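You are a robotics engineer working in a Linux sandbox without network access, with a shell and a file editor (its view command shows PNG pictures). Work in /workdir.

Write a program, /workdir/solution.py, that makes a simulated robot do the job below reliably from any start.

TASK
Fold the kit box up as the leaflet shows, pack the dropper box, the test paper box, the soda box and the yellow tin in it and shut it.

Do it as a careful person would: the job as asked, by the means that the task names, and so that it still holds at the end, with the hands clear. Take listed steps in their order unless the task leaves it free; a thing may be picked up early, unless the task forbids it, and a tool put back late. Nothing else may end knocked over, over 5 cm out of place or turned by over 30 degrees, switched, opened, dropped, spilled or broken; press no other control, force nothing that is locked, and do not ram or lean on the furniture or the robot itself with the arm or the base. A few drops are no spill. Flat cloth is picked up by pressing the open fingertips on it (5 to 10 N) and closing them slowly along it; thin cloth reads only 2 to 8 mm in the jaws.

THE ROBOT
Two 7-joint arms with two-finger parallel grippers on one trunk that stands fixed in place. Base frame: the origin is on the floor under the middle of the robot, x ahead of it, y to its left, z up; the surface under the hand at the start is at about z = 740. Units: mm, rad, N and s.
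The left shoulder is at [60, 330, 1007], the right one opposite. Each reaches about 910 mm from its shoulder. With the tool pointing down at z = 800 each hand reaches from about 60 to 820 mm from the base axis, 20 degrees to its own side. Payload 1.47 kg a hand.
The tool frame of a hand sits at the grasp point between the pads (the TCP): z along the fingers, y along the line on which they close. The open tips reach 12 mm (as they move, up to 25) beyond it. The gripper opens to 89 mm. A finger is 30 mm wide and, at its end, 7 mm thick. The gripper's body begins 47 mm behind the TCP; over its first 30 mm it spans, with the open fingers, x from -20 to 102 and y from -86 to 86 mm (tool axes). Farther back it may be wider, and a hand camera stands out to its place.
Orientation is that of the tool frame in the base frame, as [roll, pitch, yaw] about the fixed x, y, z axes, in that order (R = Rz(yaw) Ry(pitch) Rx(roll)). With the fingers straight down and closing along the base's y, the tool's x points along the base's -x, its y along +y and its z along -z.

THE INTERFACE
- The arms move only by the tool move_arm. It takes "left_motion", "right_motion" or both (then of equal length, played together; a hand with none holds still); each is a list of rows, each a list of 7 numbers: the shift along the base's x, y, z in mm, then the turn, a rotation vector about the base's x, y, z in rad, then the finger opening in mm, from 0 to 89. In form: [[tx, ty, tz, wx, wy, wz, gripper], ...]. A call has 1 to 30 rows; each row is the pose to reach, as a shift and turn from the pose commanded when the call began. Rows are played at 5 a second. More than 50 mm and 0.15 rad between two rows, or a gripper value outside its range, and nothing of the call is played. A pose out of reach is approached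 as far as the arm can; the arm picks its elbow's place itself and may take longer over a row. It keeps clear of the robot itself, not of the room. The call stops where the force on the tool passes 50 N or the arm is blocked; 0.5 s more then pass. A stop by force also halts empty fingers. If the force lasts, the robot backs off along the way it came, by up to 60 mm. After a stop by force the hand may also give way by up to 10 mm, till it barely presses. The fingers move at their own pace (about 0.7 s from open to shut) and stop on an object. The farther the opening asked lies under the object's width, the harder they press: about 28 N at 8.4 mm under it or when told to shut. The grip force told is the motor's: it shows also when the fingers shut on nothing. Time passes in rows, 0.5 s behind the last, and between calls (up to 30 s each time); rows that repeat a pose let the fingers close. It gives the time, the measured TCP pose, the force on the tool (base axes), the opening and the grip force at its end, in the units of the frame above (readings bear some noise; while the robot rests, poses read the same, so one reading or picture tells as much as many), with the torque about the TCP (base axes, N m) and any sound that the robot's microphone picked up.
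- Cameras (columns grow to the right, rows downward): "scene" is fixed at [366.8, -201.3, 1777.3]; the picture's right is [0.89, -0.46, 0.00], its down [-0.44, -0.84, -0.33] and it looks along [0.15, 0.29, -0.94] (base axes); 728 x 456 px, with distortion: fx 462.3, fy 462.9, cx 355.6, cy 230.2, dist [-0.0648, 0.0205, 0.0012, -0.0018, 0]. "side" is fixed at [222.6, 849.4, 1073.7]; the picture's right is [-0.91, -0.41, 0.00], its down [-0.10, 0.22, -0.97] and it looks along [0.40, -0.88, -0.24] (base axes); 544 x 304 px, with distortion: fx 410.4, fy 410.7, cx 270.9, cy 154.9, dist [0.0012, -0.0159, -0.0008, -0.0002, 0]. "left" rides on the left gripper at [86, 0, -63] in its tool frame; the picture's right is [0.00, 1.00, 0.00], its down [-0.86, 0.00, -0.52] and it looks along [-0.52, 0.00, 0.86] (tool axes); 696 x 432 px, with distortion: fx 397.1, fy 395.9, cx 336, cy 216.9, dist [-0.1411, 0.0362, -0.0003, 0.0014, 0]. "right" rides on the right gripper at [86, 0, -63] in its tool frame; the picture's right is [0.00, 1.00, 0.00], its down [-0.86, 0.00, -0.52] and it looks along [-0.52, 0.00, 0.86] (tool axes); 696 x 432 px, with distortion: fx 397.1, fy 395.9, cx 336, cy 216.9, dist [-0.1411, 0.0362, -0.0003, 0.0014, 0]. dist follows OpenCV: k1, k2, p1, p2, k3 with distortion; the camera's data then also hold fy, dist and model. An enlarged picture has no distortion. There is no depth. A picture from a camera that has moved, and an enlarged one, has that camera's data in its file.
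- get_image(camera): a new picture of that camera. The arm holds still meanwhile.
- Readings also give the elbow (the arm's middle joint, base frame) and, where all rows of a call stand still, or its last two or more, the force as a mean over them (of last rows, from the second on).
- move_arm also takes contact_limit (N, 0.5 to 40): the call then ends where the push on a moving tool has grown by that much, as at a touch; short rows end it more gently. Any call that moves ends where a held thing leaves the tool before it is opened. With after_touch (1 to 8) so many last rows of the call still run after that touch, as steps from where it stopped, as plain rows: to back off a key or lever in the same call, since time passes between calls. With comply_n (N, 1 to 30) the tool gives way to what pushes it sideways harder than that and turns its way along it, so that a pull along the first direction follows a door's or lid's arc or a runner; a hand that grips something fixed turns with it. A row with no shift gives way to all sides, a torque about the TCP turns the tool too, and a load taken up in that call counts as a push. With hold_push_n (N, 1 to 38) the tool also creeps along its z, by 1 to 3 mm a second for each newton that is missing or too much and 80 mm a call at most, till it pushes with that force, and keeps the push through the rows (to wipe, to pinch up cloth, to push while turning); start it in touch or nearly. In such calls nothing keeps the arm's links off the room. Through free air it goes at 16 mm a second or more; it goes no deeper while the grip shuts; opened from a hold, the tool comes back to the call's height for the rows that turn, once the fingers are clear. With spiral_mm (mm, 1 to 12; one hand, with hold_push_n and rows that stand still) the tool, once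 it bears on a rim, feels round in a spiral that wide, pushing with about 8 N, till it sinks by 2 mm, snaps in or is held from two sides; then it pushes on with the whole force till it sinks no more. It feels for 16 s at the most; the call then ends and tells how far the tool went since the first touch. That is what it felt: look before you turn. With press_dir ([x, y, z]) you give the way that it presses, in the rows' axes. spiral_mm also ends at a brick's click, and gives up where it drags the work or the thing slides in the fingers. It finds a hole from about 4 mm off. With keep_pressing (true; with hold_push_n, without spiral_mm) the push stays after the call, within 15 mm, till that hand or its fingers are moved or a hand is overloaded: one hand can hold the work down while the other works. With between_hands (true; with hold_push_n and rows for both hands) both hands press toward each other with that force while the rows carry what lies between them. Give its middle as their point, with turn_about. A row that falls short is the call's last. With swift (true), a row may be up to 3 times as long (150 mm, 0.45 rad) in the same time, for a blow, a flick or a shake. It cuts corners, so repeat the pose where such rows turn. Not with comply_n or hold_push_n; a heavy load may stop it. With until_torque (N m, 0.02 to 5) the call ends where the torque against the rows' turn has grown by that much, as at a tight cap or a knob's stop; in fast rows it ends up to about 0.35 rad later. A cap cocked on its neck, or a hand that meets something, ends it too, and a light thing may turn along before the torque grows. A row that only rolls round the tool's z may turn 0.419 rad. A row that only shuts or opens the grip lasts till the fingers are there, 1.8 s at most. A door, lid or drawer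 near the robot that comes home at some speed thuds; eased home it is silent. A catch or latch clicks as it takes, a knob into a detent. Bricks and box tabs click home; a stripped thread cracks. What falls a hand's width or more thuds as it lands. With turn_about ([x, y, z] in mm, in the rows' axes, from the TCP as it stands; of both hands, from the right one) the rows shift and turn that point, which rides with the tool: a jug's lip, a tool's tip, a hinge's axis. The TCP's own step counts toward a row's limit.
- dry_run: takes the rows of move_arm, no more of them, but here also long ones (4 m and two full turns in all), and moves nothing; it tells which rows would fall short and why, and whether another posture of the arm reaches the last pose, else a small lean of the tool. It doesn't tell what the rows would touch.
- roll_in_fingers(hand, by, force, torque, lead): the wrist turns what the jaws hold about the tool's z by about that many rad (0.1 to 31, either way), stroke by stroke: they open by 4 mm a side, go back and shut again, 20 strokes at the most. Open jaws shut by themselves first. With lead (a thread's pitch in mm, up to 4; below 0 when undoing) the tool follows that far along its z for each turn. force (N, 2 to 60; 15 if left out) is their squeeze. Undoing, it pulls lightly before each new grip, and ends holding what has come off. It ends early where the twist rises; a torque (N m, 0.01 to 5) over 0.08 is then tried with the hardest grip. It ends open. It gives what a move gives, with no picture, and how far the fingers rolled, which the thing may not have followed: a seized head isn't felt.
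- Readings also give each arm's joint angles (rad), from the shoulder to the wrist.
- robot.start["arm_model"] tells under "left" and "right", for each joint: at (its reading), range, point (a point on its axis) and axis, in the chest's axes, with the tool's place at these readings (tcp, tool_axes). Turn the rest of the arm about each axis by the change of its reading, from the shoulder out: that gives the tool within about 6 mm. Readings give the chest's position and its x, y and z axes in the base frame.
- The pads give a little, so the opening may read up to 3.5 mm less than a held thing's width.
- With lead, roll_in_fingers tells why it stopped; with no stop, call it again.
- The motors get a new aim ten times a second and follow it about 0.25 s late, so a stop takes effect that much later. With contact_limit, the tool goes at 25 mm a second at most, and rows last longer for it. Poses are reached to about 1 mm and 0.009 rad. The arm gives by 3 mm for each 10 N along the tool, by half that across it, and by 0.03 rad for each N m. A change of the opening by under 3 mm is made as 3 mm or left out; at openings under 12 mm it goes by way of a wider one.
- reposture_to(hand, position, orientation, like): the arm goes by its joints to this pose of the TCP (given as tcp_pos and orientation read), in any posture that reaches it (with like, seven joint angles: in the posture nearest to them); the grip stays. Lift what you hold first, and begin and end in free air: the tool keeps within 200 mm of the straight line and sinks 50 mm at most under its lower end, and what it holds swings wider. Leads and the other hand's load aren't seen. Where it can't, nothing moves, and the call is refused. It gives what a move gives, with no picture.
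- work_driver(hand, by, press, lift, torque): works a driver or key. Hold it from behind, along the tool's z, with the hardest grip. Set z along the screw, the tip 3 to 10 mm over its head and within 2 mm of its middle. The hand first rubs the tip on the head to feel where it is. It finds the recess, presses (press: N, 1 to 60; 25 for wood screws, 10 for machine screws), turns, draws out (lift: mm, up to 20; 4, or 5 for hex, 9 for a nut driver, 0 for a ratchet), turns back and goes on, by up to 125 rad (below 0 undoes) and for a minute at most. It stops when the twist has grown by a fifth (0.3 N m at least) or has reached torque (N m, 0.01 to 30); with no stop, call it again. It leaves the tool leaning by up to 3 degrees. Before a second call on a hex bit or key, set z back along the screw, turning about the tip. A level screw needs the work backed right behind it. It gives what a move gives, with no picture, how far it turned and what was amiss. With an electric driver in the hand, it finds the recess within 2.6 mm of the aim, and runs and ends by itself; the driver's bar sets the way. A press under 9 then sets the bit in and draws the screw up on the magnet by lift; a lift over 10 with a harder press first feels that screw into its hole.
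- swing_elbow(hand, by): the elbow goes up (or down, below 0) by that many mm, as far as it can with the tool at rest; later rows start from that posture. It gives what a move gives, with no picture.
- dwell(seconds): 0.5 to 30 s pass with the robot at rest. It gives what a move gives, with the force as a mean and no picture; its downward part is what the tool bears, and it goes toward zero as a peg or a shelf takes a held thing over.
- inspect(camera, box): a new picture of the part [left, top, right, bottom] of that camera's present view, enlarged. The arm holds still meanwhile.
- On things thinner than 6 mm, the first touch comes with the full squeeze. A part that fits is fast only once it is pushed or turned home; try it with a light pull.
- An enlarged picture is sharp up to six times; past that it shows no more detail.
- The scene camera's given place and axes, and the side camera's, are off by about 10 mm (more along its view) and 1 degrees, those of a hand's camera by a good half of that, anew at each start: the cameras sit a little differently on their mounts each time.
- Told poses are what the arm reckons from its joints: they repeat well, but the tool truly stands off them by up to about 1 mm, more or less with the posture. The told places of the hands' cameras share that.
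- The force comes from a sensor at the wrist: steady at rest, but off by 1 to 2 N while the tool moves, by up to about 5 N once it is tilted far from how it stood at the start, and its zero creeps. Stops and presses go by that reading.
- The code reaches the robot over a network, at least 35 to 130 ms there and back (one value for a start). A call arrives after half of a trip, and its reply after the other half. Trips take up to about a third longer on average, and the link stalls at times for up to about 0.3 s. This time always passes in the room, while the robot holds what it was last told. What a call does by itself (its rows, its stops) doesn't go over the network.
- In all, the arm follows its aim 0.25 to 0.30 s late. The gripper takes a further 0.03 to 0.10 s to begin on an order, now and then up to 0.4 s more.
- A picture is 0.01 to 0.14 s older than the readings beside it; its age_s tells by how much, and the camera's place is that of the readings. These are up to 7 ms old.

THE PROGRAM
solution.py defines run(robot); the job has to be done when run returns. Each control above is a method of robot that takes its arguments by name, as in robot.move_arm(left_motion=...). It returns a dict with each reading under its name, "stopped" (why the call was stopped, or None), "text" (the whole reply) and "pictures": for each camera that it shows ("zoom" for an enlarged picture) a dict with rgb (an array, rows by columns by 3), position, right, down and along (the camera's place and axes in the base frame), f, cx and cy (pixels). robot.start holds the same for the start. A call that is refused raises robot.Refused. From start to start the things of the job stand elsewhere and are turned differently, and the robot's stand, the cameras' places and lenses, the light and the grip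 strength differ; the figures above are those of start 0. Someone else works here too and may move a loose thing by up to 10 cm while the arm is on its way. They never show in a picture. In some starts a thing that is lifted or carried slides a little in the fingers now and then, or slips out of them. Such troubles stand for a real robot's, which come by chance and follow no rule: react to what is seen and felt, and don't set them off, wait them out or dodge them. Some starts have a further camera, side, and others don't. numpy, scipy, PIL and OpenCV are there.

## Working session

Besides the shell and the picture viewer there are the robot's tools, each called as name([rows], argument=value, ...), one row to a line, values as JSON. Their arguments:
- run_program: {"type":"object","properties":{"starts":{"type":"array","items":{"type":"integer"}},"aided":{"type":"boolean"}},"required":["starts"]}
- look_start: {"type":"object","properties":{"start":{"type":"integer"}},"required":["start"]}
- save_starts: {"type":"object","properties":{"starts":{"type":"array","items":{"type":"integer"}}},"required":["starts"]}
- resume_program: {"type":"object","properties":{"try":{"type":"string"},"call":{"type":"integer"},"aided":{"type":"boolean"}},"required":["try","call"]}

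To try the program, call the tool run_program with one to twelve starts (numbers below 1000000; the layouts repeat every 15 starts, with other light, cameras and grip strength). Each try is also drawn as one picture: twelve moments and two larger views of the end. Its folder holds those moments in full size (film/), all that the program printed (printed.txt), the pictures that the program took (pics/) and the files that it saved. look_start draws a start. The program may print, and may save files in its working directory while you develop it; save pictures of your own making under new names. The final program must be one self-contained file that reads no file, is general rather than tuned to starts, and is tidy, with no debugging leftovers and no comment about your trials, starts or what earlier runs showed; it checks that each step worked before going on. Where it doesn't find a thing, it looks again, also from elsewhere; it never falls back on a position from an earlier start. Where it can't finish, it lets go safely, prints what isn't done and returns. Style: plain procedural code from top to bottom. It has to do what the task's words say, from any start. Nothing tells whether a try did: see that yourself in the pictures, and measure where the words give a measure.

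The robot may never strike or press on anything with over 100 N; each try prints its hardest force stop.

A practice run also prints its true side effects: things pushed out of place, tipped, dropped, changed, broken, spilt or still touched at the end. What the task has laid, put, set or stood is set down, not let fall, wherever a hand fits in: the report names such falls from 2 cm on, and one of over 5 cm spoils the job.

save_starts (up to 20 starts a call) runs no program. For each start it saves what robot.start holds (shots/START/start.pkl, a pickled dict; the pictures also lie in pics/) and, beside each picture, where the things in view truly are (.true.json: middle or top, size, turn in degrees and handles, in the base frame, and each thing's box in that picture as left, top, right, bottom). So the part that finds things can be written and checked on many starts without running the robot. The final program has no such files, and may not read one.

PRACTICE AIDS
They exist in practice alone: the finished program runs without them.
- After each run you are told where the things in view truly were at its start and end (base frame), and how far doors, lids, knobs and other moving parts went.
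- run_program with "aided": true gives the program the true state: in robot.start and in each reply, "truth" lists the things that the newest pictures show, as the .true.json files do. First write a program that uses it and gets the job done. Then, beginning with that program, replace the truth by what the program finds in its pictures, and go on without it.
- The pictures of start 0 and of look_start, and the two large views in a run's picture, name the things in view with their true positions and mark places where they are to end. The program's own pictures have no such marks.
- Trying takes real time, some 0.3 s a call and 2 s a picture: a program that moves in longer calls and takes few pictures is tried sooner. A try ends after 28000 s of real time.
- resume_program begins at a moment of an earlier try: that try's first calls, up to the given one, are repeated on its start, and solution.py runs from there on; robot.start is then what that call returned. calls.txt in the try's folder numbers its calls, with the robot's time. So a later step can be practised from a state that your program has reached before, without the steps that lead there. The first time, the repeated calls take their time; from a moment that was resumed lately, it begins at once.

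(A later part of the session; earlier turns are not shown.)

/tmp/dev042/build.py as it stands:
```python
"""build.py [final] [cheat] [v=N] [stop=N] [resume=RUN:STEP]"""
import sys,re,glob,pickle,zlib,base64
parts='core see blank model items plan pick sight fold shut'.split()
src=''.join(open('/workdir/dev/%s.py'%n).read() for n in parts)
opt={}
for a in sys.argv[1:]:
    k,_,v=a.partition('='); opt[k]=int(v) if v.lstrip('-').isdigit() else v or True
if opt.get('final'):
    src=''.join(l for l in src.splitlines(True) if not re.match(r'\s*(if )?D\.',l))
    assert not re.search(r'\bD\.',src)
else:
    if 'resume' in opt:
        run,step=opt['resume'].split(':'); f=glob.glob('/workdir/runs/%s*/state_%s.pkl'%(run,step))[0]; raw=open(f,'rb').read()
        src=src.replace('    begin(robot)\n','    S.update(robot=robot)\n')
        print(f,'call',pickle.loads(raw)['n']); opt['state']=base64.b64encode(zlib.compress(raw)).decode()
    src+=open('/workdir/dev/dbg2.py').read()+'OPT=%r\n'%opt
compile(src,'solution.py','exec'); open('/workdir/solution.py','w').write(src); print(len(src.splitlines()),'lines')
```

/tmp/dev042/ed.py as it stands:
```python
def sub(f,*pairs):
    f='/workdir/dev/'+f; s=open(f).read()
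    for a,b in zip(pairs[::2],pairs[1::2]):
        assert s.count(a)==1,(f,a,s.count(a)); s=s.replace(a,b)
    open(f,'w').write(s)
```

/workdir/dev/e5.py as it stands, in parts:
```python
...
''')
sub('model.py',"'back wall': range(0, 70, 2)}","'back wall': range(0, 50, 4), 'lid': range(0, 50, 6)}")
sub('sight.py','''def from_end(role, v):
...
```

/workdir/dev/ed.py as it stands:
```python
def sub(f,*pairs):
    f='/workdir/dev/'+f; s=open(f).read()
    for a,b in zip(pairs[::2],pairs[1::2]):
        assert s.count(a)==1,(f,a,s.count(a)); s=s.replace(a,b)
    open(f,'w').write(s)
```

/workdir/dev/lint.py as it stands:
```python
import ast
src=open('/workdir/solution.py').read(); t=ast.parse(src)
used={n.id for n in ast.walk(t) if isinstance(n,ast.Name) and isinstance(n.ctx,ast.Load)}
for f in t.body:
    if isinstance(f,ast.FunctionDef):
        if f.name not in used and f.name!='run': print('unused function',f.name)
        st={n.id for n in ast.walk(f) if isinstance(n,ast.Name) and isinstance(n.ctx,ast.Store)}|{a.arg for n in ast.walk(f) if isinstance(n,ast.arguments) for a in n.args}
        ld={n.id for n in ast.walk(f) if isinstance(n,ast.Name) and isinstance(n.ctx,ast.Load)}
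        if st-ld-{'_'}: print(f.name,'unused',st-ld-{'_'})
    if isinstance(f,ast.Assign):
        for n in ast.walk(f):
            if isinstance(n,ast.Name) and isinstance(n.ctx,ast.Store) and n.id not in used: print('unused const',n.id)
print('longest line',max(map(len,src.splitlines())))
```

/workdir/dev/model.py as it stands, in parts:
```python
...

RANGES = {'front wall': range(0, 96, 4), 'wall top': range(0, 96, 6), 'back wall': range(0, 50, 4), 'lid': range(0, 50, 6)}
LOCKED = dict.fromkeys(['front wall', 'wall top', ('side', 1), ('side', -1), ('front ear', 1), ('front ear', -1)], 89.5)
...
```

```bash
cd /workdir/dev; python3 - <<'E'
from ed import sub
sub('model.py', "'lid': range(0, 50, 6)}", "'lid': (0, 6)}")
E
grep -n "RANGES" *.py | grep -v "^bak\|final046\|fold_028" | head -20; python3 build.py final; python3 lint.py; wc ../solution.py; sed -n 1,560p ../solution.py
```

```text
model.py:5:RANGES = {'front wall': range(0, 96, 4), 'wall top': range(0, 96, 6), 'back wall': range(0, 50, 4), 'lid': (0, 6)}
model.py:94:    angles = best_angles(pictures, 4 if set(names) & set(RANGES) else 2, pose, S['angle'], ranges) if names else S['angle']
sight.py:25:def check(pictures, *names, ranges=RANGES):
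tf.py:22:    t=time.time(); sc,pose,ang=G['fit_box']([P]+[soft(p) for p in d.get('more',[])],names,RANGES); t=time.time()-t
1592 lines
longest line 143
 1592  9917 72326 ../solution.py
"""Folds the kit box, packs the four items into it and shuts it.

The blank is slid to the table's near edge. One hand (F) works at the box's front wall, the other (L) at its lid;
mostly one holds the card down while the other folds. All looking is done with the hands' cameras.
"""
import re
from itertools import product

import cv2
import numpy as np
from scipy.spatial.transform import Rotation

TABLE = 740.
SIDE = {'left': 1, 'right': -1}
AREA, CELL = (240, 960, -620, 620), 4.
DOWN = [0, 0, -1]
HIGH = 95
SURE, SEEN = 0.84, 0.5
CLEAR = 30

S = {}


class Trouble(Exception):
    """A step went wrong and may be tried again."""


class Unfinished(Exception):
    """The job can't go on."""


def A(*values):
    return np.array(values, float)


def unit(v):
    return np.asarray(v, float) / np.linalg.norm(v)


def cs(degrees):
    return A(np.cos(np.radians(degrees)), np.sin(np.radians(degrees)))


def signed(degrees):
    return (degrees + 180) % 360 - 180


def lifted(points, z):
    return np.concatenate([points, np.full(points.shape[:-1] + (1,), z)], -1)


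def frame(pose):
    """The box's axes: u across it and away from the robot, v toward the lid, z up."""
    c, s = cs(pose[2])
    return A(A(c, s, 0) * S['mirror'], (-s, c, 0), (0, 0, 1))


def in_base(points, pose):
    return points @ frame(pose) + A(pose[0], pose[1], TABLE)


def in_box(points, pose):
    return (points - A(pose[0], pose[1], TABLE)) @ frame(pose).T


def way(u, v, z=0):
    return A(u, v, z) @ frame(S['pose'])


# A hand's pose: x, y, z of the TCP; the heading of its camera's side; its lean along x and y; the opening.

def tip_length(opening):
    return np.sqrt(55 ** 2 - (opening / 2 - 9) ** 2) - 29.9


def lean_turn(lean):
    n = np.linalg.norm(lean)
    return Rotation.from_rotvec(A(-lean[1], lean[0], 0) * (np.arctan(n) / n if n > 1e-9 else 0)).as_matrix()


def axes(q):
    c, s = cs(q[3])
    return lean_turn(q[4:6]) @ A((c, s, 0), (s, -c, 0), (0, 0, -1))


def tips_at(x, y, height, heading, lean, opening):
    q = A(x, y, TABLE + height, heading, *lean, opening)
    q[:3] -= axes(q)[:, 2] * tip_length(opening)
    return q


def at(u, v, z, heading, lean=(0, 0), opening=0):
    """The pose with the fingertips at a place of the box; heading and lean are in the box's axes too."""
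    d = way(*cs(heading))
    return tips_at(*in_base(A(u, v, z), S['pose'])[:2], z, np.degrees(np.arctan2(d[1], d[0])), way(*lean)[:2], opening)


def shifted(hand, shift, opening=None):
    q = S['aim'][hand].copy()
    q[:3] += shift
    q[6] = q[6] if opening is None else opening
    return q


def measured(hand):
    turn = Rotation.from_euler('xyz', S['reply'][hand + '_orientation']).as_matrix()
    lean = turn[:2, 2] / turn[2, 2]
    x = lean_turn(lean).T @ turn[:, 0]
    aim = S['aim'][hand]
    return A(*S['reply'][hand + '_tcp_pos'], aim[3] + signed(np.degrees(np.arctan2(x[1], x[0])) - aim[3]), *lean, aim[6])


def rebase(hand):
    S['aim'][hand] = measured(hand)


def width(hand):
    return S['reply'][hand + '_gripper_width']


def tip(hand):
    q = measured(hand)
    return in_box(q[:3] + axes(q)[:, 2] * tip_length(width(hand)), S['pose'])


def force(hand):
    return frame(S['pose']) @ S['reply'][hand + '_wrist_force']


def note(reply):
    S['reply'] = reply
    S['clicks'] += ' '.join(re.findall('heard:.*', reply['text'])).count('click')


def wound(hand, heading):
    """A heading as the wrist reaches it."""
    centre = 180 + 158 * SIDE[hand]
    return centre + signed(heading - centre)


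def move(paths, step=45., turn=8., rest=0, **options):
    """Takes one or both hands through poses; tells whether a touch ended it."""
    hands = list(paths)
    rows = [A(*[S['aim'][h] for h in hands])]
    for k in range(max(map(len, paths.values()))):
        goal = A(*[paths[h][min(k, len(paths[h]) - 1)] for h in hands])
        for q, now, h in zip(goal, rows[-1], hands):
            if abs(q[3] - now[3]) > 1e-6:
                q[3] = wound(h, q[3])
        d = goal - rows[-1]
        turns = np.hypot(d[:, 3], np.degrees(np.linalg.norm(d[:, 4:6], axis=1)))
        count = max(1, *np.linalg.norm(d[:, :3], axis=1) / step, *turns / turn)
        rows += list(np.linspace(rows[-1], goal, int(np.ceil(count - 1e-6)) + 1)[1:])
    rows = A(*rows[1:], *[rows[-1]] * rest)
    for first in range(0, len(rows), 30):
        motion = {}
        for h, part in zip(hands, rows[first:first + 30].swapaxes(0, 1)):
            start = S['aim'][h]
            motion[h + '_motion'] = [np.r_[q[:3] - start[:3], Rotation.from_matrix(axes(q) @ axes(start).T).as_rotvec(),
                                           np.clip(q[6], 0, 89)].tolist() for q in part]
        note(S['robot'].move_arm(**motion, **options))
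        stop = S['reply']['stopped']
        row = re.search(r'row (\d+)', stop or '')
        last = min(first + (int(row.group(1)) if row else 30), len(rows)) - 1
        S['aim'].update(zip(hands, rows[last].copy()))
        gaps = {h: np.linalg.norm(measured(h)[:3] - S['aim'][h][:3]) - np.linalg.norm(force(h)) for h in hands}
        astray = [h for h in hands if stop or gaps[h] > 5 and 'hold_push_n' not in options]
        for h in astray:
            rebase(h)
        if stop and 'changed by as much' in stop:
            return True
        if stop and ('held thing' not in stop or S['carrying']) or astray and max(gaps.values()) > 75:
            raise Trouble(stop or 'the arm falls short of its aim')
        if stop or astray and last + 1 < len(rows):
            return move(dict(zip(hands, rows[min(last + 1, len(rows) - 1):].swapaxes(0, 1))), step, turn, **options)
    return False


def wait(seconds):
    note(S['robot'].dwell(seconds=seconds))


def begin(robot):
    S.clear()
    S.update(robot=robot, reply=robot.start, aim={}, mirror=1, pose=np.zeros(3), clicks=0, misses=0, locked=False, swung=False,
             lost=False, carrying=None, holding=None, mount={hand: np.zeros(6) for hand in SIDE}, white={}, items={}, fallen={},
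             nudges=dict.fromkeys(ITEMS, 0), angle=dict.fromkeys(PANELS, 0))
    for hand, side in SIDE.items():
        heading = 180 + side * (150 + np.degrees(robot.start[hand + '_joint angles'][6]))
        S['aim'][hand] = A(0, 0, 0, heading, 0, 0, width(hand))
        rebase(hand)


# Pictures

def prepare(picture, hand):
    picture = dict(picture, hand=hand, opening=width(hand), tool=measured(hand))
    picture['soft'] = cv2.GaussianBlur(np.asarray(picture['rgb'], np.float32), (0, 0), 0.7)
    return picture


def look(hand, part=None):
    if part is None:
        reply = S['robot'].get_image(camera=hand)
    else:
        reply = S['robot'].inspect(camera=hand, box=[int(p) for p in part])
    return prepare(reply['pictures'][hand if part is None else 'zoom'], hand)


def camera(picture, sway=0):
    """The camera's place and axes, corrected for the way it sits on its mount."""
    mount = S['mount'][picture['hand']] + sway
    told = A(picture['right'], picture['down'], picture['along'])
    return picture['position'] + mount[:3] @ told, Rotation.from_rotvec(np.radians(mount[3:])).as_matrix() @ told


def project(picture, points, sway=0):
    centre, turn = camera(picture, sway)
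    x, y, z = np.moveaxis((points - centre) @ turn.T, -1, 0)
    x, y = x / np.maximum(z, 1e-3), y / np.maximum(z, 1e-3)
    k1, k2, p1, p2, k3 = picture.get('dist', [0] * 5)
    r2 = np.minimum(x * x + y * y, 2)
    scale = 1 + k1 * r2 + k2 * r2 ** 2 + k3 * r2 ** 3
    x, y = x * scale + 2 * p1 * x * y + p2 * (r2 + 2 * x * x), y * scale + p1 * (r2 + 2 * y * y) + 2 * p2 * x * y
    return np.stack([picture['f'] * x + picture['cx'], picture.get('fy', picture['f']) * y + picture['cy']], -1)


def sample(picture, pixels):
    """The colours at a 2D array of pixels, NaN outside the picture."""
    x, y = np.clip(np.moveaxis(pixels, -1, 0), -9, 9999).astype(np.float32)
    return cv2.remap(picture['soft'], x, y, cv2.INTER_LINEAR, borderMode=cv2.BORDER_CONSTANT, borderValue=[np.nan] * 4)


def grid(area, cell, height):
    x, y = np.meshgrid(np.arange(area[0], area[1], cell), np.arange(area[2], area[3], cell), indexing='ij')
    return lifted(np.dstack([x, y]).astype(float), TABLE + height)


def tint(rgb):
    """Colour without brightness, as log(r/g) + i log(b/g)."""
    r, g, b = np.moveaxis(np.log(rgb + 5), -1, 0)
    return (r - g) + 1j * (b - g)


def learn_white(picture):
    blue = picture['soft'][..., 2]
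    bright = tint(picture['soft'][blue >= np.percentile(blue, 90)])
    S['white'][picture['hand']] = np.median(bright.real) + 1j * np.median(bright.imag)


def wood_map(pictures):
    """The table from above: -1 for wood, 1 for anything else, 0 where nothing is seen."""
    total = 0
    for picture in pictures:
        rgb = sample(picture, project(picture, grid(AREA, CELL, 2)))
        colour = tint(rgb) - S['white'][picture['hand']]
        seen = np.nan_to_num(rgb[..., 0]) > 0.45 * np.median(picture['soft'][..., 0])
        total = total + np.where(seen, np.clip((0.24 - colour.real + colour.imag) / 0.05, -1, 1), 0)
    return np.clip(total, -1, 1).astype(np.float32)


def find_edges(picture, points, normals, tangents, reach):
    """Where the picture turns from light to dark along each normal: which were found, their pixels, their ways."""
    steps = np.linspace(-reach - 1, reach + 1, 41)
    pixels = project(picture, points[:, None] + normals[:, None] * steps[:, None])
    light = sample(picture, pixels)[..., 1:].mean(-1)
    ok = np.isfinite(light).all(1)
    light = np.nan_to_num(light) + 1
    fall = light[:, :-2] - light[:, 2:]
    k = (fall * np.exp(-0.5 * (steps[1:-1] / reach) ** 2)).argmax(1)
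    row = np.arange(len(k))
    ok &= (k > 0) & (k < 38) & (light[row, np.maximum(k - 7, 0)] > 1.25 * light[row, np.minimum(k + 9, 40)])
    weight = np.maximum(fall - 0.5 * fall[row, k, None], 0) * (abs(np.arange(39) - k[:, None]) <= 6) + 1e-9
    found = (weight[..., None] * pixels[:, 1:-1]).sum(1) / weight.sum(1)[:, None]
    along = project(picture, points + tangents) - pixels[:, 20]
    across = along[:, ::-1] * (1, -1) / (np.linalg.norm(along, axis=1)[:, None] + 1e-9)
    across *= np.sign(((pixels[:, 21] - pixels[:, 20]) * across).sum(1))[:, None]
    return ok, found[ok], across[ok]


def settle(misses, x, prior, spread, scale):
    """Least squares that heeds a prior and plays down strays."""
    for _ in range(3):
        miss = misses(x)
        slope = np.column_stack([(misses(x + 0.01 * e) - miss) / 0.01 for e in np.eye(len(x))])
        weight = 1 / (1 + (miss / scale) ** 2)
        normal = slope.T @ (slope * weight[:, None]) + np.diag(spread ** -2.)
        x = x - np.linalg.solve(normal, slope.T @ (weight * miss) + (x - prior) / spread ** 2)
    return x, misses(x)


# The blank

def blank_panels():
    """Each panel of the flat blank: its parent, a point of its hinge, its way out from there and its outline."""
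    both = lambda half: half + [(-u, v) for u, v in half[::-1]]
    panels = {
        'floor': (None, (0, 0), (0, 0), both([(81.5, -86.6), (81.5, 86.5)])),
        'front wall': ('floor', (0, -86.6), (0, -1), both([(82.3, -134.8), (82.3, -86.6)])),
        'wall top': ('front wall', (0, -134.8), (0, -1), both([(78, -141.7), (78, -134.8)])),
        'inner wall': ('wall top', (0, -141.7), (0, -1), both([(62, -186.5), (74.5, -186.5), (78, -141.7)])),
        'back wall': ('floor', (0, 86.5), (0, 1), both([(81, 86.5), (81, 134.8)])),
        'lid': ('back wall', (0, 134.8), (0, 1), both([(77, 134.8), (77, 297.4)])),
        'flap': ('lid', (0, 297.4), (0, 1), both([(71.4, 297.4), (60, 335.4)]))}
    for s in (1, -1):
        for name, parent, hinge, d, outline in (
                ('side', 'floor', (81.5, 0), (1, 0), [(81.5, -83), (128, -83), (128, 83), (81.5, 83)]),
                ('front ear', ('side', s), (105, -83), (0, -1), [(84, -142), (115.5, -142), (126, -123), (126, -83), (84, -83)]),
                ('back ear', ('side', s), (105, 83), (0, 1), [(84.3, 83), (126.3, 83), (126.3, 117), (116, 136), (84.3, 136)]),
                ('wing', 'lid', (77, 216), (1, 0), [(77, 140.5), (84, 142.5), (91, 147), (101, 157.5), (108, 169.5),
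                                                    (115.5, 184.5), (115.5, 274), (77, 289.5)])):
            panels[name, s] = (parent, A(*hinge) * (s, 1), A(*d) * (s, 1), (A(*outline) * (s, 1))[::s])
    return {name: (parent, A(*hinge, 1.5), A(*d, 0), A(*outline)) for name, (parent, hinge, d, outline) in panels.items()}


PANELS = blank_panels()


def within(outline, points, margin=0):
    """Which points lie in a convex outline that runs anticlockwise."""
    outward = (outline[np.arange(len(outline)) - 1] - outline)[:, ::-1] * (-1, 1)
    return (points[..., :2] @ outward.T <= (outline * outward).sum(1) + margin * np.hypot(*outward.T)).all(-1)


def on_blank(points):
    return np.any([within(panel[3], points) for panel in PANELS.values()], 0)


def rim(outline, spacing=4.):
    """Points along an outline and the outward normals there."""
    points, normals = [], []
    for a, b in zip(outline, np.roll(outline, -1, 0)):
        n = max(int(np.linalg.norm(b - a) / spacing), 1)
        points += [a + (b - a) * (k + 0.5) / n for k in range(n)]
        normals += [unit([b[1] - a[1], a[0] - b[0]])] * n
    return A(*points), A(*normals)


def free_rim(name):
    points, normals = rim(PANELS[name][3])
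    free = ~np.any([on_blank(points + normals * d) for d in (1, 4, 8)], 0)
    return points[free], normals[free]


RIMS = {name: free_rim(name) for name in PANELS}


def rough_blank(chart):
    """The pose at which the blank's outline best parts wood from card."""
    points, normals = (np.vstack(a) for a in zip(*RIMS.values()))
    half = int(380 / CELL)
    padded = np.pad(chart, half)
    best = (0, 0, 0, 0)
    for yaw in range(0, 360, 3):
        c, s = cs(yaw)
        kernel = np.zeros((2 * half + 1,) * 2, np.float32)
        for d in (-10, -5, 5, 10):
            cells = np.rint((points + normals * d) @ A((c, s), (-s, c)) / CELL + half).astype(int)
            np.add.at(kernel, tuple(cells.T), -np.sign(d))
        score = cv2.matchTemplate(padded, kernel, cv2.TM_CCORR) / (4 * len(points))
        i, j = np.unravel_index(score.argmax(), score.shape)
        best = max(best, (score[i, j], AREA[0] + i * CELL, AREA[2] + j * CELL, yaw))
    return best[0], A(*best[1:])


def from_tool(picture, points):
    return points @ axes(picture['tool']).T + picture['tool'][:3]


def finger_edges(picture):
    """The outlines of the open fingers in the base frame: points, normals into the fingers, tangents."""
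    rows = []
    for s in (1, -1):
        for start, end, count, normal in (((14.85, 3, 0), (14.85, 5.5, 0), 5, (-1, 0, 0)),
                                          ((11, -1, 0.45), (-10, -1, 0.45), 8, (0, 1, 0)),
                                          ((-14.3, -1, -5), (-14.3, -1, -20), 8, (0, 1, 0)),
                                          ((14.85, 6.1, -2), (14.85, 6.1, -10), 5, (0, -1, 0))):
            for p in np.linspace(start, end, count) + (0, picture['opening'] / 2, tip_length(picture['opening'])):
                rows.append(A(p, normal, unit(A(*end) - start)) * (1, s, 1))
    points, normals, tangents = from_tool(picture, np.moveaxis(A(*rows), 1, 0))
    return points, normals - from_tool(picture, np.zeros(3)), tangents - from_tool(picture, np.zeros(3))


def blank_edges(picture, names, pose, reach):
    points, normals = (np.vstack([RIMS[name][k] for name in names]) for k in (0, 1))
    points, normals = lifted(points, 3.), lifted(normals, 0.) @ frame(pose)
    ok, found, across = find_edges(picture, in_base(points, pose), normals, np.cross(normals, DOWN), reach)
    return points[ok], found, across


def calibrate(pictures, pose):
    """Fits the blank's pose and the way the hand cameras sit to the blank's rim and to the fingers."""
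    spread = np.r_[50, 50, 20, np.tile([5, 5, 12, 0.6, 0.6, 0.6], 2), np.tile([0.2, 0.15, 0.15, 0.1], len(pictures))]
    x = prior = np.r_[pose, np.zeros(12), np.tile([0.4, 0, 0, 0], len(pictures))]

    def misses(x):
        S['mount'] = {'left': x[3:9], 'right': x[9:15]}
        out = [((project(picture, points) - found) * across).sum(1) for picture, points, found, across in tips]
        for picture, (points, found, across), own in zip(pictures, rims, x[15:].reshape(-1, 4)):
            out.append(((project(picture, in_base(points, x), np.r_[0, 0, 0, own[1:]]) - found) * across).sum(1) + own[0])
        return np.concatenate(out)
    for reach, finger_reach in ((20, 0), (14, 0), (9, 0), (5, 4), (4, 2), (3, 1)):
        rims, tips = [blank_edges(picture, PANELS, x, reach) for picture in pictures], []
        for picture in pictures * (finger_reach > 0):
            points, normals, tangents = finger_edges(picture)
            ok, found, across = find_edges(picture, points, normals, tangents, finger_reach)
            tips.append((picture, points[ok], found, across))
        x, miss = settle(misses, x, prior, spread, 0.3 + 0.15 * reach + 0.5 * finger_reach)
    return np.mean(abs(miss) < 1.2), x[:3]


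def fit_pose(pictures, pose, names, reaches):
    """Fits the rims of flat panels; gives the number of edge points that agree, and the pose."""
    def misses(x):
        return np.concatenate([((project(picture, in_base(points, x)) - found) * across).sum(1) + 0.4
                               for picture, (points, found, across) in zip(pictures, rims)])
    x = pose
    for reach in reaches:
        rims = [blank_edges(picture, names, x, reach) for picture in pictures]
        x, miss = settle(misses, x, pose, A(5, 5, 2), 0.5 + 0.3 * reach)
    return np.sum(abs(miss) < 2.5), x


# The half-folded box in pictures

RANGES = {'front wall': range(0, 96, 4), 'wall top': range(0, 96, 6), 'back wall': range(0, 50, 4), 'lid': (0, 6)}
LOCKED = dict.fromkeys(['front wall', 'wall top', ('side', 1), ('side', -1), ('front ear', 1), ('front ear', -1)], 89.5)
FACES = {name: rim(panel[3]) for name, panel in PANELS.items()}


def placed(angles):
    """The turn and shift that take each panel from the flat blank to the box. The wall top's two creases count as alike."""
    places = {None: (np.eye(3), np.zeros(3))}
    for name, (parent, hinge, d, _) in PANELS.items():
        turn, shift = places[parent]
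        fold = cv2.Rodrigues(A(d[1], -d[0], 0) * np.radians(angles[parent if name == 'inner wall' else name]))[0]
        places[name] = turn @ fold, turn @ (hinge - fold @ hinge) + shift
    return places


def borne_by(names):
    """The named panels and all that hang on them."""
    names = list(names)
    for name, panel in PANELS.items():
        names += [name] * (panel[0] in names and name not in names)
    return names


def contour(eye, angles, names):
    """The rim points of the named panels' faces that can be seen from an eye, and the rim's way at each."""
    places, parts = placed(angles), []
    for name in names:
        (points, normals), (turn, shift) = FACES[name], places[name]
        facing = np.sign((eye - shift) @ turn[:, 2] - 1.5)
        parts.append((lifted(points, 1.5 + 1.5 * facing) @ turn.T + shift, normals @ turn.T[:2],
                      normals[:, ::-1] * (-facing, facing) @ turn.T[:2], np.full(len(points), list(PANELS).index(name))))
    points, normals, tangents, owner = (np.concatenate(part) for part in zip(*parts))
    clear = np.ones(len(points), bool)
    for k, name in enumerate(PANELS):
        turn, shift = places[name]
        start, ray = (eye - shift) @ turn, (points + 2 * normals - eye) @ turn
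        reach = (1.5 - start[2]) / (ray[:, 2] + 1e-9)
        near = clear & (reach > 0) & (reach < 1.04) & (owner != k)
        clear[near] = ~within(PANELS[name][3], start + ray[near] * reach[near, None], 1.5)
    return points[clear], tangents[clear]


def edge_map(picture, blur):
    """Which way the picture turns toward the card's colour, strong and faint edges alike; nothing on the fingers."""
    colour = tint(picture['soft'])
    card = cv2.GaussianBlur(np.float32(0.3 * np.log(picture['soft'][..., 1] + 12) - colour.real + colour.imag), (0, 0), blur)
    slope = np.dstack(np.gradient(card)[::-1])
    slope /= cv2.dilate(np.linalg.norm(slope, axis=2), np.ones((4 * blur + 1,) * 2))[..., None] + 0.04 / blur
    for s in (1, -1):
        corners = A(*[(x, s * (picture['opening'] / 2 + y), tip_length(picture['opening']) + z) for x in (17, -17)
                      for y, z in ((-2, 2), (8, 2), (14, -27), (-2, -60), (34, -60))])
        cv2.fillConvexPoly(slope, np.int32(hull(project(picture, from_tool(picture, corners)))), 0)
    return slope


def agreement(pictures, blur, poses, angles, names=PANELS):
    """For each of some near poses, how many pixels of the named panels' rims run along edges in the pictures."""
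    total = np.zeros(len(poses))
    for picture in pictures:
        if blur not in picture:
            picture[blur] = edge_map(picture, blur)
        points, tangents = contour(in_box(camera(picture)[0], np.mean(poses, 0)), angles, names)
        if len(points):
            pixels, ahead = (project(picture, A(*[in_base(p, pose) for pose in poses])) for p in (points, points + 4 * tangents))
            found = cv2.remap(picture[blur], np.float32(np.clip(pixels, -9, 9999)), None, cv2.INTER_LINEAR)
            along = np.clip(ahead - pixels, -20, 20) * S['mirror']
            total += (found[..., 0] * along[..., 1] - found[..., 1] * along[..., 0]).sum(1)
    return total


def best_pose(pictures, blur, pose, angles, step, count):
    """The score of the best pose on a grid round a pose, and that pose. Poses near the last known one are preferred."""
    steps = np.stack(np.meshgrid(*[np.arange(-count, count + 1)] * 3), -1).reshape(-1, 3)
    poses = pose + steps * A(step, step, step / 2.5)
    scores = agreement(pictures, blur, poses, angles) - 3 * np.linalg.norm((poses - S['pose']) * (1, 1, 2.5), axis=1)
    return scores.max(), poses[scores.argmax()]


def best_angles(pictures, blur, pose, angles, ranges):
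    """The angles with the best of the given values for some panels. Values near the expected ones are preferred."""
    def score(trial):
        change = sum(abs(trial[name] - S['angle'][name]) for name in ranges)
        return agreement(pictures, blur, [pose], trial, borne_by(ranges))[0] - 0.4 * change
    return max(({**angles, **dict(zip(ranges, values))} for values in product(*ranges.values())), key=score)


def fit_angles(pictures, names, pose, ranges):
    """Seeks the named panels' angles anew, trims those of the other raised panels and then the pose."""
    ranges = {name: [S['angle'][name], *ranges.get(name, range(-8, 130, 2))] for name in names}
    angles = best_angles(pictures, 4 if set(names) & set(RANGES) else 2, pose, S['angle'], ranges) if names else S['angle']
    loose = [name for name in PANELS if angles[name] > 10 and name not in names and not (S['locked'] and name in LOCKED)]
    for blur, trimmed in ((2, [*names, *loose]), (1, names), (1, names)):
        for name in trimmed:
            step = blur / (2 if name in ('back wall', 'lid') else 1)
            angles = best_angles(pictures, blur, pose, angles, {name: angles[name] + step * np.arange(-5, 6)})
        score, pose = best_pose(pictures, blur, pose, angles, 0.4 * blur, 2)
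    return score, pose, angles


def fit_box(pictures, names, ranges):
    pose = best_pose(pictures, 2, best_pose(pictures, 4, S['pose'], S['angle'], 3, 5)[1], S['angle'], 1, 3)[1]
    starts = [pose] + [S['pose']] * bool(np.linalg.norm(pose - S['pose']) > 3)
    return max((fit_angles(pictures, names, start, ranges) for start in starts), key=lambda fit: fit[0])


# The things to pack

# Size in mm; hue, its tolerance (degrees) and the least saturation in the plane of log(r/g) and log(b/g).
ITEMS = {'dropper box': ((85, 30, 20), 133, 32, 0.2), 'test paper box': ((60, 36, 19), -43, 22, 0.5),
         'soda box': ((50, 38, 20), -138, 34, 0.2), 'yellow tin': ((46, 46, 19), -80, 14, 0.4)}


def hull(points):
    return cv2.convexHull(np.float32(points))[:, 0]


def middle(outline):
    m = cv2.moments(outline)
    return A(m['m10'], m['m01']) / max(m['m00'], 1e-6)


def solid(size, yaw):
    """Points that span an item at the origin: a tin lying flat, a tin on its rim or a box."""
    tin = np.vstack([lifted(cs(np.arange(0, 360, 15)).T, z) for z in (-1, 1)])
    shape = tin if size[0] == size[1] else tin[:, [0, 2, 1]] if size[0] == size[2] else A(*product((-1, 1), repeat=3))
    c, s = cs(yaw)
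    return (shape + (0, 0, 1)) * size / 2 @ A((c, s, 0), (-s, c, 0), (0, 0, 1))


def footprint(size, yaw):
    return hull(solid(size, yaw)[:, :2])


def fit_patch(name, patch, eye):
    """The pose of an item whose outline, as seen from the eye, fits a patch best, and how well it does."""
```

```bash
cd /workdir/dev; sed -n 560,1050p ../solution.py
```

```text
    """The pose of an item whose outline, as seen from the eye, fits a patch best, and how well it does."""
    size = A(*ITEMS[name][0])
    doubt = 0.03 if name in S['fallen'] else 0.12
    best = {'score': 0}
    for way_up, size in enumerate([size, size[[0, 2, 1]], size[[1, 2, 0]]]):
        for yaw in range(0, 1 if size[0] == size[1] else 180, 2):
            points = solid(size, yaw)
            shape = hull(eye[:2] + (points[:, :2] + middle(patch) - eye[:2]) * (eye[2] - TABLE - 10) / (eye[2] - TABLE - points[:, 2:]))
            shift = middle(patch) - middle(shape)
            common = cv2.intersectConvexConvex(patch, np.float32(shape + shift))[0]
            score = common / (cv2.contourArea(patch) + cv2.contourArea(shape) - common) - doubt * (way_up > 0)
            if score > best['score']:
                best = dict(score=score, xy=middle(patch) + shift, yaw=yaw, size=size)
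    return best


def best_of(items):
    return max(items + [{'score': 0}], key=lambda item: item['score'])


def sighting(picture, name, area, cell):
    """An item's likeliest pose. Glare pales its colour, so patches are also grown from their strong parts."""
    _, hue, tolerance, least = ITEMS[name]
    colour = np.nan_to_num(tint(sample(picture, project(picture, grid(area, cell, 10)))) - S['white'][picture['hand']])
    strength = abs(colour) * (abs(signed(np.angle(colour, deg=True) - hue)) < tolerance) / least
    gap = np.ones((int(5 / cell),) * 2, np.uint8)
    found = []
    for thinnest, level in product([gap] * (name == 'yellow tin') + [gap[:2, :2]], (1, 0.65, 0.4, 1.5)):
        mask = cv2.morphologyEx(np.uint8(strength > level), cv2.MORPH_OPEN, thinnest)
        labels = cv2.connectedComponents(cv2.dilate(mask, gap))[1] * mask
        for k in np.flatnonzero(np.bincount(labels[strength > 1], minlength=1)[1:] * cell ** 2 > 80) + 1:
            patch = hull((np.argwhere(labels == k) - 0.5) * cell + (area[0], area[2]))
            if 600 < cv2.contourArea(patch) < 9000:
                found.append(fit_patch(name, patch, camera(picture)[0]))
        if best_of(found)['score'] > 0.92:
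            break
    return best_of(found)


# Taking stock

def view(x, y, height, heading, lean):
    """The pose with the hand's camera at a place."""
    q = A(x, y, TABLE + height, heading, *cs(heading) * lean, 89)
    q[:3] -= axes(q) @ A(86, 0, -63)
    return q


VIEWS = ((590, 190, 520, 0, -0.6), (570, 300, 380, 90, 0), (560, 330, 470, 30, -0.6), (640, 230, 340, 60, -0.6))


def overview(x, y, height, heading, lean):
    for hand in SIDE:
        rise(hand, 250)
    move({hand: [view(x, y * side, height, heading * side, lean)] for hand, side in SIDE.items()}, rest=3)
    return [look(hand) for hand in SIDE]


def spot_items(pictures, names, enough=SURE):
    """Notes the best sighting of each item in the present views, enlarging them while an item is unsure."""
    height, breadth = pictures[0]['soft'].shape[:2]
    parts = [A(i, j, i + 0.44, j + 0.44) * (breadth, height, breadth, height) for j in (0.28, 0, 0.56) for i in (0, 0.28, 0.56)]
    for part in [None] + parts:
        for picture in pictures:
            unsure = [name for name in names if S['items'].get(name, {'score': 0})['score'] < enough]
            if unsure and part is not None:
                picture = look(picture['hand'], part)
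            for name in unsure:
                S['items'][name] = best_of([sighting(picture, name, AREA, 1.2), S['items'].get(name, {'score': 0})])
    return all(S['items'][name]['score'] >= enough for name in names)


def search(name):
    S['items'].pop(name, None)
    for place in VIEWS:
        if spot_items(overview(*place), [name], 0.75):
            return
    if S['items'][name]['score'] < SEEN:
        raise Unfinished("the %s can't be seen" % name)


def survey():
    """Finds the blank and the items, learns how the cameras sit and charts the table."""
    pictures = [prepare(S['robot'].start['pictures'][hand], hand) for hand in SIDE if hand in S['robot'].start['pictures']]
    for k, place in enumerate(VIEWS):
        pictures += overview(*place)
        if k == 0:
            for picture in pictures[-2:]:
                learn_white(picture)
        chart = wood_map(pictures[-2 * k - 2:])
        score, pose = rough_blank(chart)
        S['mirror'] = 1 if cs(pose[2])[0] > 0 else -1
        agree, S['pose'] = calibrate(pictures, pose) if score > 0.25 else (0, pose)
        if spot_items(pictures[-2:], ITEMS) and k > 0 and agree > 0.8:
            break
    if agree <= 0.8:
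        raise Unfinished("the kit box can't be seen")
    for name, item in S['items'].items():
        if item['score'] < SEEN:
            raise Unfinished("the %s can't be seen" % name)
    S['F'], S['L'] = ('right', 'left')[::S['mirror']]
    chart_table(wood_map(pictures[-2 * k - 2:]))


def take_stock():
    """Looks again where the flat blank and the items lie."""
    for place in VIEWS:
        pictures = overview(*place)
        for name in ITEMS:
            item = best_of([sighting(picture, name, AREA, 1.2) for picture in pictures])
            S['items'][name] = item if item['score'] >= SURE else S['items'][name]
        count, pose = fit_pose(pictures, rough_blank(wood_map(pictures))[1], PANELS, (14, 9, 5, 3))
        if count > 200:
            S['pose'] = pose
            return
    raise Unfinished("the kit box can't be seen")


def distances(mask):
    """How far each cell of the chart lies from the mask; below zero inside it."""
    away, into = (cv2.distanceTransform(np.uint8(m), cv2.DIST_L2, 5) for m in (~mask, mask))
    return np.minimum(away, 999) * CELL - np.minimum(into, 999) * CELL


def read(chart, points):
    cells = np.rint((points[..., :2] - (AREA[0], AREA[2])) / CELL).astype(int)
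    return chart[np.clip(cells[..., 0], 0, chart.shape[0] - 1), np.clip(cells[..., 1], 0, chart.shape[1] - 1)]


def from_blank(*poses):
    cells = grid(AREA, CELL, 0)
    return distances(np.any([on_blank(in_box(cells, pose)) for pose in poses], 0))


def item_rim(item):
    return rim(footprint(item['size'], item['yaw']), 10)[0] + item['xy']


def from_items(names):
    cells = grid(AREA, CELL, 0)
    items = [S['items'][name] for name in names]
    return distances(np.any([within(footprint(item['size'], item['yaw']) + item['xy'], cells) for item in items], 0))


def chart_table(chart):
    """Notes the table's near edge, and the distances from its rim and from what stands on it or beside it."""
    cells = grid(AREA, CELL, 0)
    ours = (from_blank(S['pose']) < 10) | (from_items(ITEMS) < 25)
    wood = cv2.morphologyEx(np.uint8(chart < -0.5), cv2.MORPH_OPEN, np.ones((5, 5), np.uint8))
    labels = cv2.connectedComponents(wood | ours)[1] * wood
    wood = labels == np.bincount(labels.ravel())[1:].argmax() + 1
    top = within(hull(cells[wood][:, :2]), cells)
    S['edge'] = np.median([cells[top[:, j], j, 0].min() for j in np.flatnonzero(wood.any(0))]) - CELL / 2
    other = cv2.morphologyEx(np.uint8((chart > 0) & ~ours), cv2.MORPH_OPEN, np.ones((5, 5), np.uint8)) > 0
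    other = (other | ~top) & (cells[..., 0] > S['edge'] + 12)
    S['from other'], S['from rim'] = distances(other), distances(other | ~top)


def shoulder(hand):
    return A(60, 330 * SIDE[hand])


def work_place():
    """A pose for the blank in reach of both hands, with its near side just over the table's edge."""
    yaw = S['pose'][2] + signed(90 - 90 * S['mirror'] - S['pose'][2])
    outline = lifted(np.vstack([points for points, _ in RIMS.values()]), 0.)
    best = (np.inf,)
    for aside in range(-64, 65, 8):
        pose = A(np.clip(590, S['edge'] + 78, S['edge'] + 92), (aside - 73) * S['mirror'], yaw)
        path = np.vstack([in_base(outline, p) for p in np.linspace(S['pose'], pose, 5)])[:, :2]
        stretch = max(np.linalg.norm(in_base(A(u, v, 0), pose)[:2] - shoulder(S[role]))
                      for role, u, v in (('F', 132, -35), ('L', 128, 176), ('F', 0, 130), ('L', 0, 0)))
        crowd = 55 - read(S['from other'], in_base(outline, pose)).min()
        blocking = sum(np.linalg.norm(item_rim(item)[:, None] - path, axis=2).min() < CLEAR for item in S['items'].values())
        best = min(best, (20 * max(stretch - 690, 0) + 4 * max(crowd, 0) + 50 * blocking + 0.6 * abs(aside), *pose))
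    return A(*best[1:])


# Handling the items

TWISTED = 0.6


def overreach(hand, xy, height, lean):
    """How far a place lies beyond the arm's reach, as a shift toward the shoulder."""
    back = shoulder(hand) - xy
    return unit(back) * max(np.linalg.norm(back) - np.sqrt(726 ** 2 - height ** 2) + 14 - 230 * lean @ unit(back), 0)


def rise(hand, height):
    up = height - tip(hand)[2]
    if up > 5:
        q = S['aim'][hand]
        move({hand: [shifted(hand, A(0, 0, min(up, 50))), shifted(hand, A(*overreach(hand, q[:2], height, q[4:6]), up))]})


def reaching(hand, xy, height, heading, opening, pitch=0):
    """An upright pose over a place, leaning toward the shoulder as far as it takes to get there."""
    lean = cs(heading) * pitch
    return tips_at(*xy, height, heading, lean + overreach(hand, xy, height, lean) / 230, opening)


def raised_rims(height=10):
    """The points on the rims of the box's panels that stand over a height, in the base frame."""
    places = placed(S['angle'])
    points = np.vstack([lifted(FACES[name][0], 1.5) @ places[name][0].T + places[name][1] for name in PANELS])
    return in_base(points[points[:, 2] > height], S['pose'])


def headroom(path, opening, margin):
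    """How high the fingertips have to stay for the hand to clear the box along rows of x, y and heading."""
    points, (c, s) = raised_rims(), cs(path[:, 2:])
    dx, dy = points[:, 0] - path[:, :1], points[:, 1] - path[:, 1:2]
    x, y, z = dx * c + dy * s, abs(dy * c - dx * s), points[:, 2] - TABLE + margin + 0 * dx
    jaw = opening / 2
    parts = [(-15, 15, jaw + 7, 0), (-15, 15, jaw + 14, 20), (-20, 20, jaw + 42, 45), (0, 102, 20, 62), (-52, 37, 50, 100)]
    if S['carrying']:
        parts.append((-35, 35, jaw, -S['carrying']['low']))
    return max((z - level)[(x > back - margin) & (x < front + margin) & (y < half + margin)].max(initial=0)
               for back, front, half, level in parts)


def travel(hand, xy, height, heading, opening, pitch=0):
    """Goes to a place, over everything on the way. A load is kept low, and goes round the raised lid where there is room."""
    start, heading = S['aim'][hand][[0, 1, 3]], wound(hand, heading)
    breadth = max(opening, width(hand))
    detours = [[(u, v, 0) for v in vs] for u in (125, 150, 175) for vs in ((55,), (350, 55))]
    best = (np.inf,)
    for corners in [[]] + detours * bool(S['carrying'] and S['locked']):
        stops = [A(*place, heading) for place in [in_base(A(*corner), S['pose'])[:2] for corner in corners] + [xy]]
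        path = np.vstack([np.linspace(a, b, 20) for a, b in zip([start] + stops, stops)])
        level = max(headroom(path, breadth, 18), height)
        room = np.minimum(read(S['from other'], path) - 30, read(S['from other'], path[:, :2] + 102 * cs(path[:, 2]).T) + 30)
        cost = level + 0.05 * np.linalg.norm(np.diff(path[:, :2], axis=0), axis=1).sum() + 5 * max(min(room[0], 0) - room.min(), 0)
        best = min(best, (cost, level, stops), key=lambda route: route[0])
    _, level, stops = best
    rise(hand, level)
    level = max(level, min(tip(hand)[2], 240))
    poses = [(stop[:2], level) for stop in stops] + [(xy, max(height, headroom(stops[-1][None], breadth, 8)))]
    move({hand: [reaching(hand, place, z, heading, opening, pitch) for place, z in poses]}, step=36, rest=2)


def twist(hand):
    """How far the shoulder has wound toward its stop, as it does when the hand turns near it."""
    joints = S['reply'][hand + '_joint angles']
    return joints[0] - joints[1]


def stand_by(hand):
    """Takes a hand out of the way and brings its elbow back on top."""
    place = A(540, 420 * SIDE[hand])
    if np.linalg.norm(S['aim'][hand][:2] - place) > 60 or tip(hand)[2] < 230:
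        travel(hand, place, 250, 60 * SIDE[hand], 89)
    if twist(hand) > TWISTED:
        note(S['robot'].reposture_to(hand=hand, position=list(S['reply'][hand + '_tcp_pos']),
                                     orientation=list(S['reply'][hand + '_orientation']), like=[-0.2, 0, 0, 1.9, 0, 1.2, 0.8]))
        rebase(hand)


def grasp(name, hand=None, item=None):
    """How awkward the best way to take an item is, and the hand and heading for it."""
    item = item or S['items'][name]
    hand = hand or ('left' if item['xy'][1] > 0 else 'right')
    others = from_items(set(ITEMS) - {name})
    length, across, _ = item['size']
    best = (np.inf,)
    for heading in np.arange(0, 360, 15) if length == across else item['yaw'] + A(0, 180):
        x, y = cs(heading), cs(heading + 90)
        fingers = item['xy'] + A(*[x * a + y * b * (across / 2 + 13) for a in (-15, 0, 15) for b in (1, -1)])
        walls = 80 - abs(in_box(lifted(fingers, TABLE), S['pose'])).max() if on_floor(item) else 99
        lean = reaching(hand, item['xy'], 0, heading, 0)[4:6]
        cost = (8 * max(10 - min(read(others, fingers).min(), walls), 0) + 3 * max(12 - read(S['from other'], fingers).min(), 0)
                + max(30 - read(S['from other'], item['xy'] + 100 * x), 0)
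                + 6 * max(40 - abs(signed(heading - 180 + 22 * SIDE[hand])), 0)
                + 100 * abs(lean @ y) + 100 * max(lean @ x, 0) + 0.05 * abs(signed(heading))
                + sum(weight * max(headroom(A((*item['xy'], heading)), across + 16, margin) - margin - 6, 0)
                      for weight, margin in ((10, 10), (0.3, 22))))
        best = min(best, (cost, hand, heading))
    return best


def around(xy, radius):
    return xy[0] - radius, xy[0] + radius, xy[1] - radius, xy[1] + radius


def close_in(name):
    """Brings a hand over an item and makes sure of its pose from there."""
    for height, turn in ((80, 0), (190, 0), (110, 25), (80, 0), (190, 0), (110, -25), (80, 0)):
        _, hand, heading = grasp(name)
        stand_by('left' if hand == 'right' else 'right')
        if twist(hand) > TWISTED and tip(hand)[2] > 150:
            stand_by(hand)
        was = S['items'][name]['xy']
        travel(hand, was, height + 40 * (name in S['fallen']), heading + turn, 89)
        item = sighting(look(hand), name, around(was, 190), 0.8)
        if item['score'] >= (SEEN if name in S['fallen'] else SURE):
            S['items'][name] = item
            if np.linalg.norm(item['xy'] - was) < 30 and grasp(name)[1] == hand:
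                return
        elif height == 190:
            search(name)
    S['fallen'].setdefault(name, 1)
    raise Trouble("the %s can't be made out" % name)


def on_floor(item):
    return within(PANELS['floor'][3], in_box(A(*item['xy'], TABLE), S['pose']))


def handles(item):
    """The ways in which the jaws can span an item: across or along it, at its middle or off it."""
    ways = (item['yaw'], item['size']), (item['yaw'] + 90, item['size'][[1, 0, 2]])
    return [dict(item, xy=item['xy'] + share * size[0] * cs(yaw) + aside * cs(yaw + 90), yaw=yaw, size=size, score=0)
            for share, aside, (yaw, size) in product((0, 0.3, -0.3), (0, 3, -3), ways)
            if (share == 0 or size[0] != size[1]) and (aside == 0 or size[1] < 70)]


def seize(name, hand, top, slack=0, play=16):
    """Grips an item across. The slack is how far its width and its surroundings may be misjudged."""
    item, heading = S['items'][name], grasp(name, hand)[2]
    across = item['size'][1]
    lean = reaching(hand, item['xy'], 30, heading, 0)[4:6]
    floor = 3 * on_floor(item)
    low = max(top - 14, 3 + abs(lean @ cs(heading)) * 15 + abs(lean @ cs(heading + 90)) * (across / 2 + 12))
    pose = lambda z: tips_at(*(item['xy'] + lean * (z - top / 2)), floor + z, heading, lean, across + play)
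    travel(hand, item['xy'], top + 60, heading, across + play)
    move({hand: [pose(top + z) for z in ((36,) if S['fallen'] else (30, 12))]}, step=20, rest=2)
    touched = move({hand: [pose(low)]}, step=4, contact_limit=6)
    if touched and tip(hand)[2] > floor + low + slack:
        raise Trouble('a finger lands beside the %s too soon' % name)
    squeezed = max(across - 9 - slack, 13)
    move({hand: [shifted(hand, A(0, 0, 2 * touched), squeezed)]}, rest=3)
    if not squeezed + 4 < width(hand) < across + 2.5 + slack:
        raise Trouble('the %s is not in the jaws' % name)
    S['carrying'] = dict(name=name, hand=hand, heading=heading, pitch=lean @ cs(heading), low=low, width=width(hand))


def nudge(name):
    """Brings an item to lie flat and free: lifts it out onto the table, or else draws it by its top toward free room."""
    hand, xy = grasp(name)[1], S['items'][name]['xy']
    rise(hand, 190)
    move({hand: [view(*xy, 300, 0, -0.6)]}, rest=3)
    item = sighting(look(hand), name, around(xy, 120), 0.8)
    item = S['items'][name] = item if item['score'] >= SEEN else S['items'][name]
    others, upright = from_items(set(ITEMS) - {name}), item['size'][2] > 42

    def room(shift):
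        outline = item_rim(item) + shift
        u, v, _ = in_box(lifted(outline, TABLE), S['pose']).T
        walls = 78 - np.maximum(abs(u), abs(v)) if on_floor(item) else np.maximum(abs(u) - 83, abs(v - 90) - 180) / 2.5
        return min(walls.min(), read(others, outline).min() + 8, read(S['from rim'], outline).min(), 30) - 0.05 * np.hypot(*shift)
    shifts = product(item['yaw'] + (A(90, 270) if upright else np.arange(0, 360, 30)), (40,) if upright else (16, 28, 40))
    shift = max((far * cs(angle) for angle, far in shifts), key=room)
    away = min(item['xy'] - raised_rims(70)[:, :2], key=np.linalg.norm, default=A(999, 0))
    beside_lid = np.linalg.norm(away) < 75 and not on_floor(item)
    travel(hand, item['xy'], 100, np.degrees(np.arctan2(*away[::-1])) if beside_lid else grasp(name, hand)[2],
           0, 0.35 * beside_lid)
    felt = move({hand: [shifted(hand, A(0, 0, 12 - tip(hand)[2]))]}, step=3, contact_limit=3)
    top = tip(hand)[2]
    raised, tries = top > item['size'][2] + 12, S['nudges'][name]
    S['nudges'][name] += 1
    if felt and not upright and (raised or on_floor(item)) and tries % 3 < 2:
        if not raised:
            ways = sorted(handles(item), key=lambda handle: grasp(name, hand, handle)[0] // 20)
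            item = S['items'][name] = ways[tries % len(ways)]
        seize(name, hand, max(top - 20, min(top - 3, 36)), 20, 16 if raised else 10)
        item['size'] = item['size'] + (50, 0, 0)
        put(*parking(name, from_blank(S['pose'])), 0)
    elif felt:
        move({hand: [S['aim'][hand]] * 3 + [shifted(hand, A(*shift + 4 * unit(shift), 0))]}, step=3, rest=3, hold_push_n=4, press_dir=DOWN)
        item['xy'] = item['xy'] + shift
    item['score'] = 0
    rebase(hand)
    rise(hand, 120)


def take(name):
    """Takes an item up and tells whether it could; one that is askew or hemmed in is nudged instead."""
    cost, hand, _ = grasp(name)
    item = S['items'][name]
    S['misses'] += 1
    if item['score'] < SURE or item['size'][2] > 42 or cost > 350 or S['misses'] > 2:
        nudge(name)
    else:
        seize(name, hand, item['size'][2])
    S['misses'] = 0
    return bool(S['carrying'])


def put(xy, yaw, floor):
    """Carries the held item to a place, feels it down on a floor and lets go. Where that is barred, it takes the item back."""
    grip, item = S['carrying'], S['items'][S['carrying']['name']]
    hand, heading, opening = grip['hand'], signed(2 * yaw) / 2, S['aim'][grip['hand']][6]

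    def pose(z, along=0):
        return reaching(hand, xy + cs(heading) * (along + grip['pitch'] * (z - 10)), floor + z, heading, opening, grip['pitch'])
    move({hand: [shifted(hand, A(0, 0, 20))]}, step=10)
    travel(hand, xy, 50, heading, opening, grip['pitch'])
    for along in (0, 4, -4):
        if width(hand) < grip['width'] - 4:
            raise Trouble('the %s has slipped out' % grip['name'])
        move({hand: [pose(grip['low'] + 30, along)]}, step=20, rest=2)
        move({hand: [pose(1, along)]}, step=2.5, contact_limit=4)
        if tip(hand)[2] < floor + grip['low'] + 14:
            break
    if tip(hand)[2] > floor + grip['low'] + 24 and np.any(xy != item['xy']):
        return put(item['xy'], grip['heading'], 3 * on_floor(item))
    move({hand: [shifted(hand, 0, grip['width'] + 10)]}, rest=3)
    S['carrying'] = None
    item.update(xy=xy, yaw=heading, score=0)
    rise(hand, 100)


def parking(name, swept):
    """The nearest free place for an item, and its yaw there."""
    item, grip = S['items'][name], S['carrying']
    others = from_items(set(ITEMS) - {name})
    spots = grid(AREA, 2 * CELL, 0)[..., :2].reshape(-1, 2)
    best = (np.inf,)
    for yaw in (0, 45, 88, 135):
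        outline = spots[:, None] + rim(footprint(item['size'], yaw), 10)[0]
        lack = lambda chart, wanted: np.maximum(wanted - read(chart, outline).min(1), 0)
        cost = (30 * lack(swept, CLEAR + 6) + 30 * lack(S['from rim'], 6) + 2 * lack(S['from other'], 35) + 6 * lack(others, 28)
                + 3 * np.maximum(np.linalg.norm(spots - shoulder(grip['hand']), axis=1) - 700, 0)
                + 0.3 * np.linalg.norm(spots - item['xy'], axis=1) + 0.1 * abs(signed(2 * yaw) / 2 - signed(grip['heading'])))
        best = min(best, (cost.min(), *spots[cost.argmin()], yaw))
    return A(*best[1:3]), best[3]


def make_room(goal):
    """Sets aside the items that lie where the blank has to pass. Tells whether the way was already free."""
    swept = from_blank(*np.linspace(S['pose'], goal, 6))
    blocking = [name for name, item in S['items'].items() if read(swept, item_rim(item)).min() < CLEAR - 5]
    if blocking:
        name = min(blocking, key=grasp)
        close_in(name)
        if take(name):
            put(*parking(name, swept), 0)
    return not blocking


# Watching the box

def slant():
    """How far the lid's front edge has risen about the foot of the back wall, in degrees."""
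    return S['angle']['back wall'] + 0.77 * S['angle']['lid']


def from_end(role, v):
    hand = S[role]
    height = 130 + 130 * (role == 'L' and slant() > 10)
    rise(hand, height - 35)
    move({hand: [at(0, v, height, np.sign(v) * 90)]}, rest=3)
    return look(hand)


def from_above(v, height, role='F'):
    hand = S[role]
    rise(hand, height - 130)
    move({hand: [view(*in_base(A(0, v, 0), S['pose'])[:2], height, 0, -0.6)]}, rest=3)
    return look(hand)


def check(pictures, *names, ranges=RANGES):
    """Notes the box's pose and the angles of its panels."""
    score, pose, angles = fit_box(pictures, names, ranges)
    S['lost'] = score < 220 * len(pictures)
    if not S['lost']:
        S['pose'] = pose
        S['angle'].update({name: angles[name] for name in names})
    if S['lost']:
        raise Trouble('the box is not seen where it was')


def find_box():
    """Seeks the box all round its last place."""
    pictures, last, fits = overview(*VIEWS[0]), S['pose'], []
    for shift in product((-70, 0, 70), range(-90, 91, 30), (-14, 14)):
        S['pose'] = last + shift
        for step, count in ((10, 3), (3, 2)):
            score, S['pose'] = best_pose(pictures, 4, S['pose'], S['angle'], step, count)
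        fits.append((score, S['pose']))
    S['pose'] = max(fits, key=lambda fit: fit[0])[1]
    try:
        check(pictures)
    finally:
        S['pose'] = last if S['lost'] else S['pose']


# Folding
```

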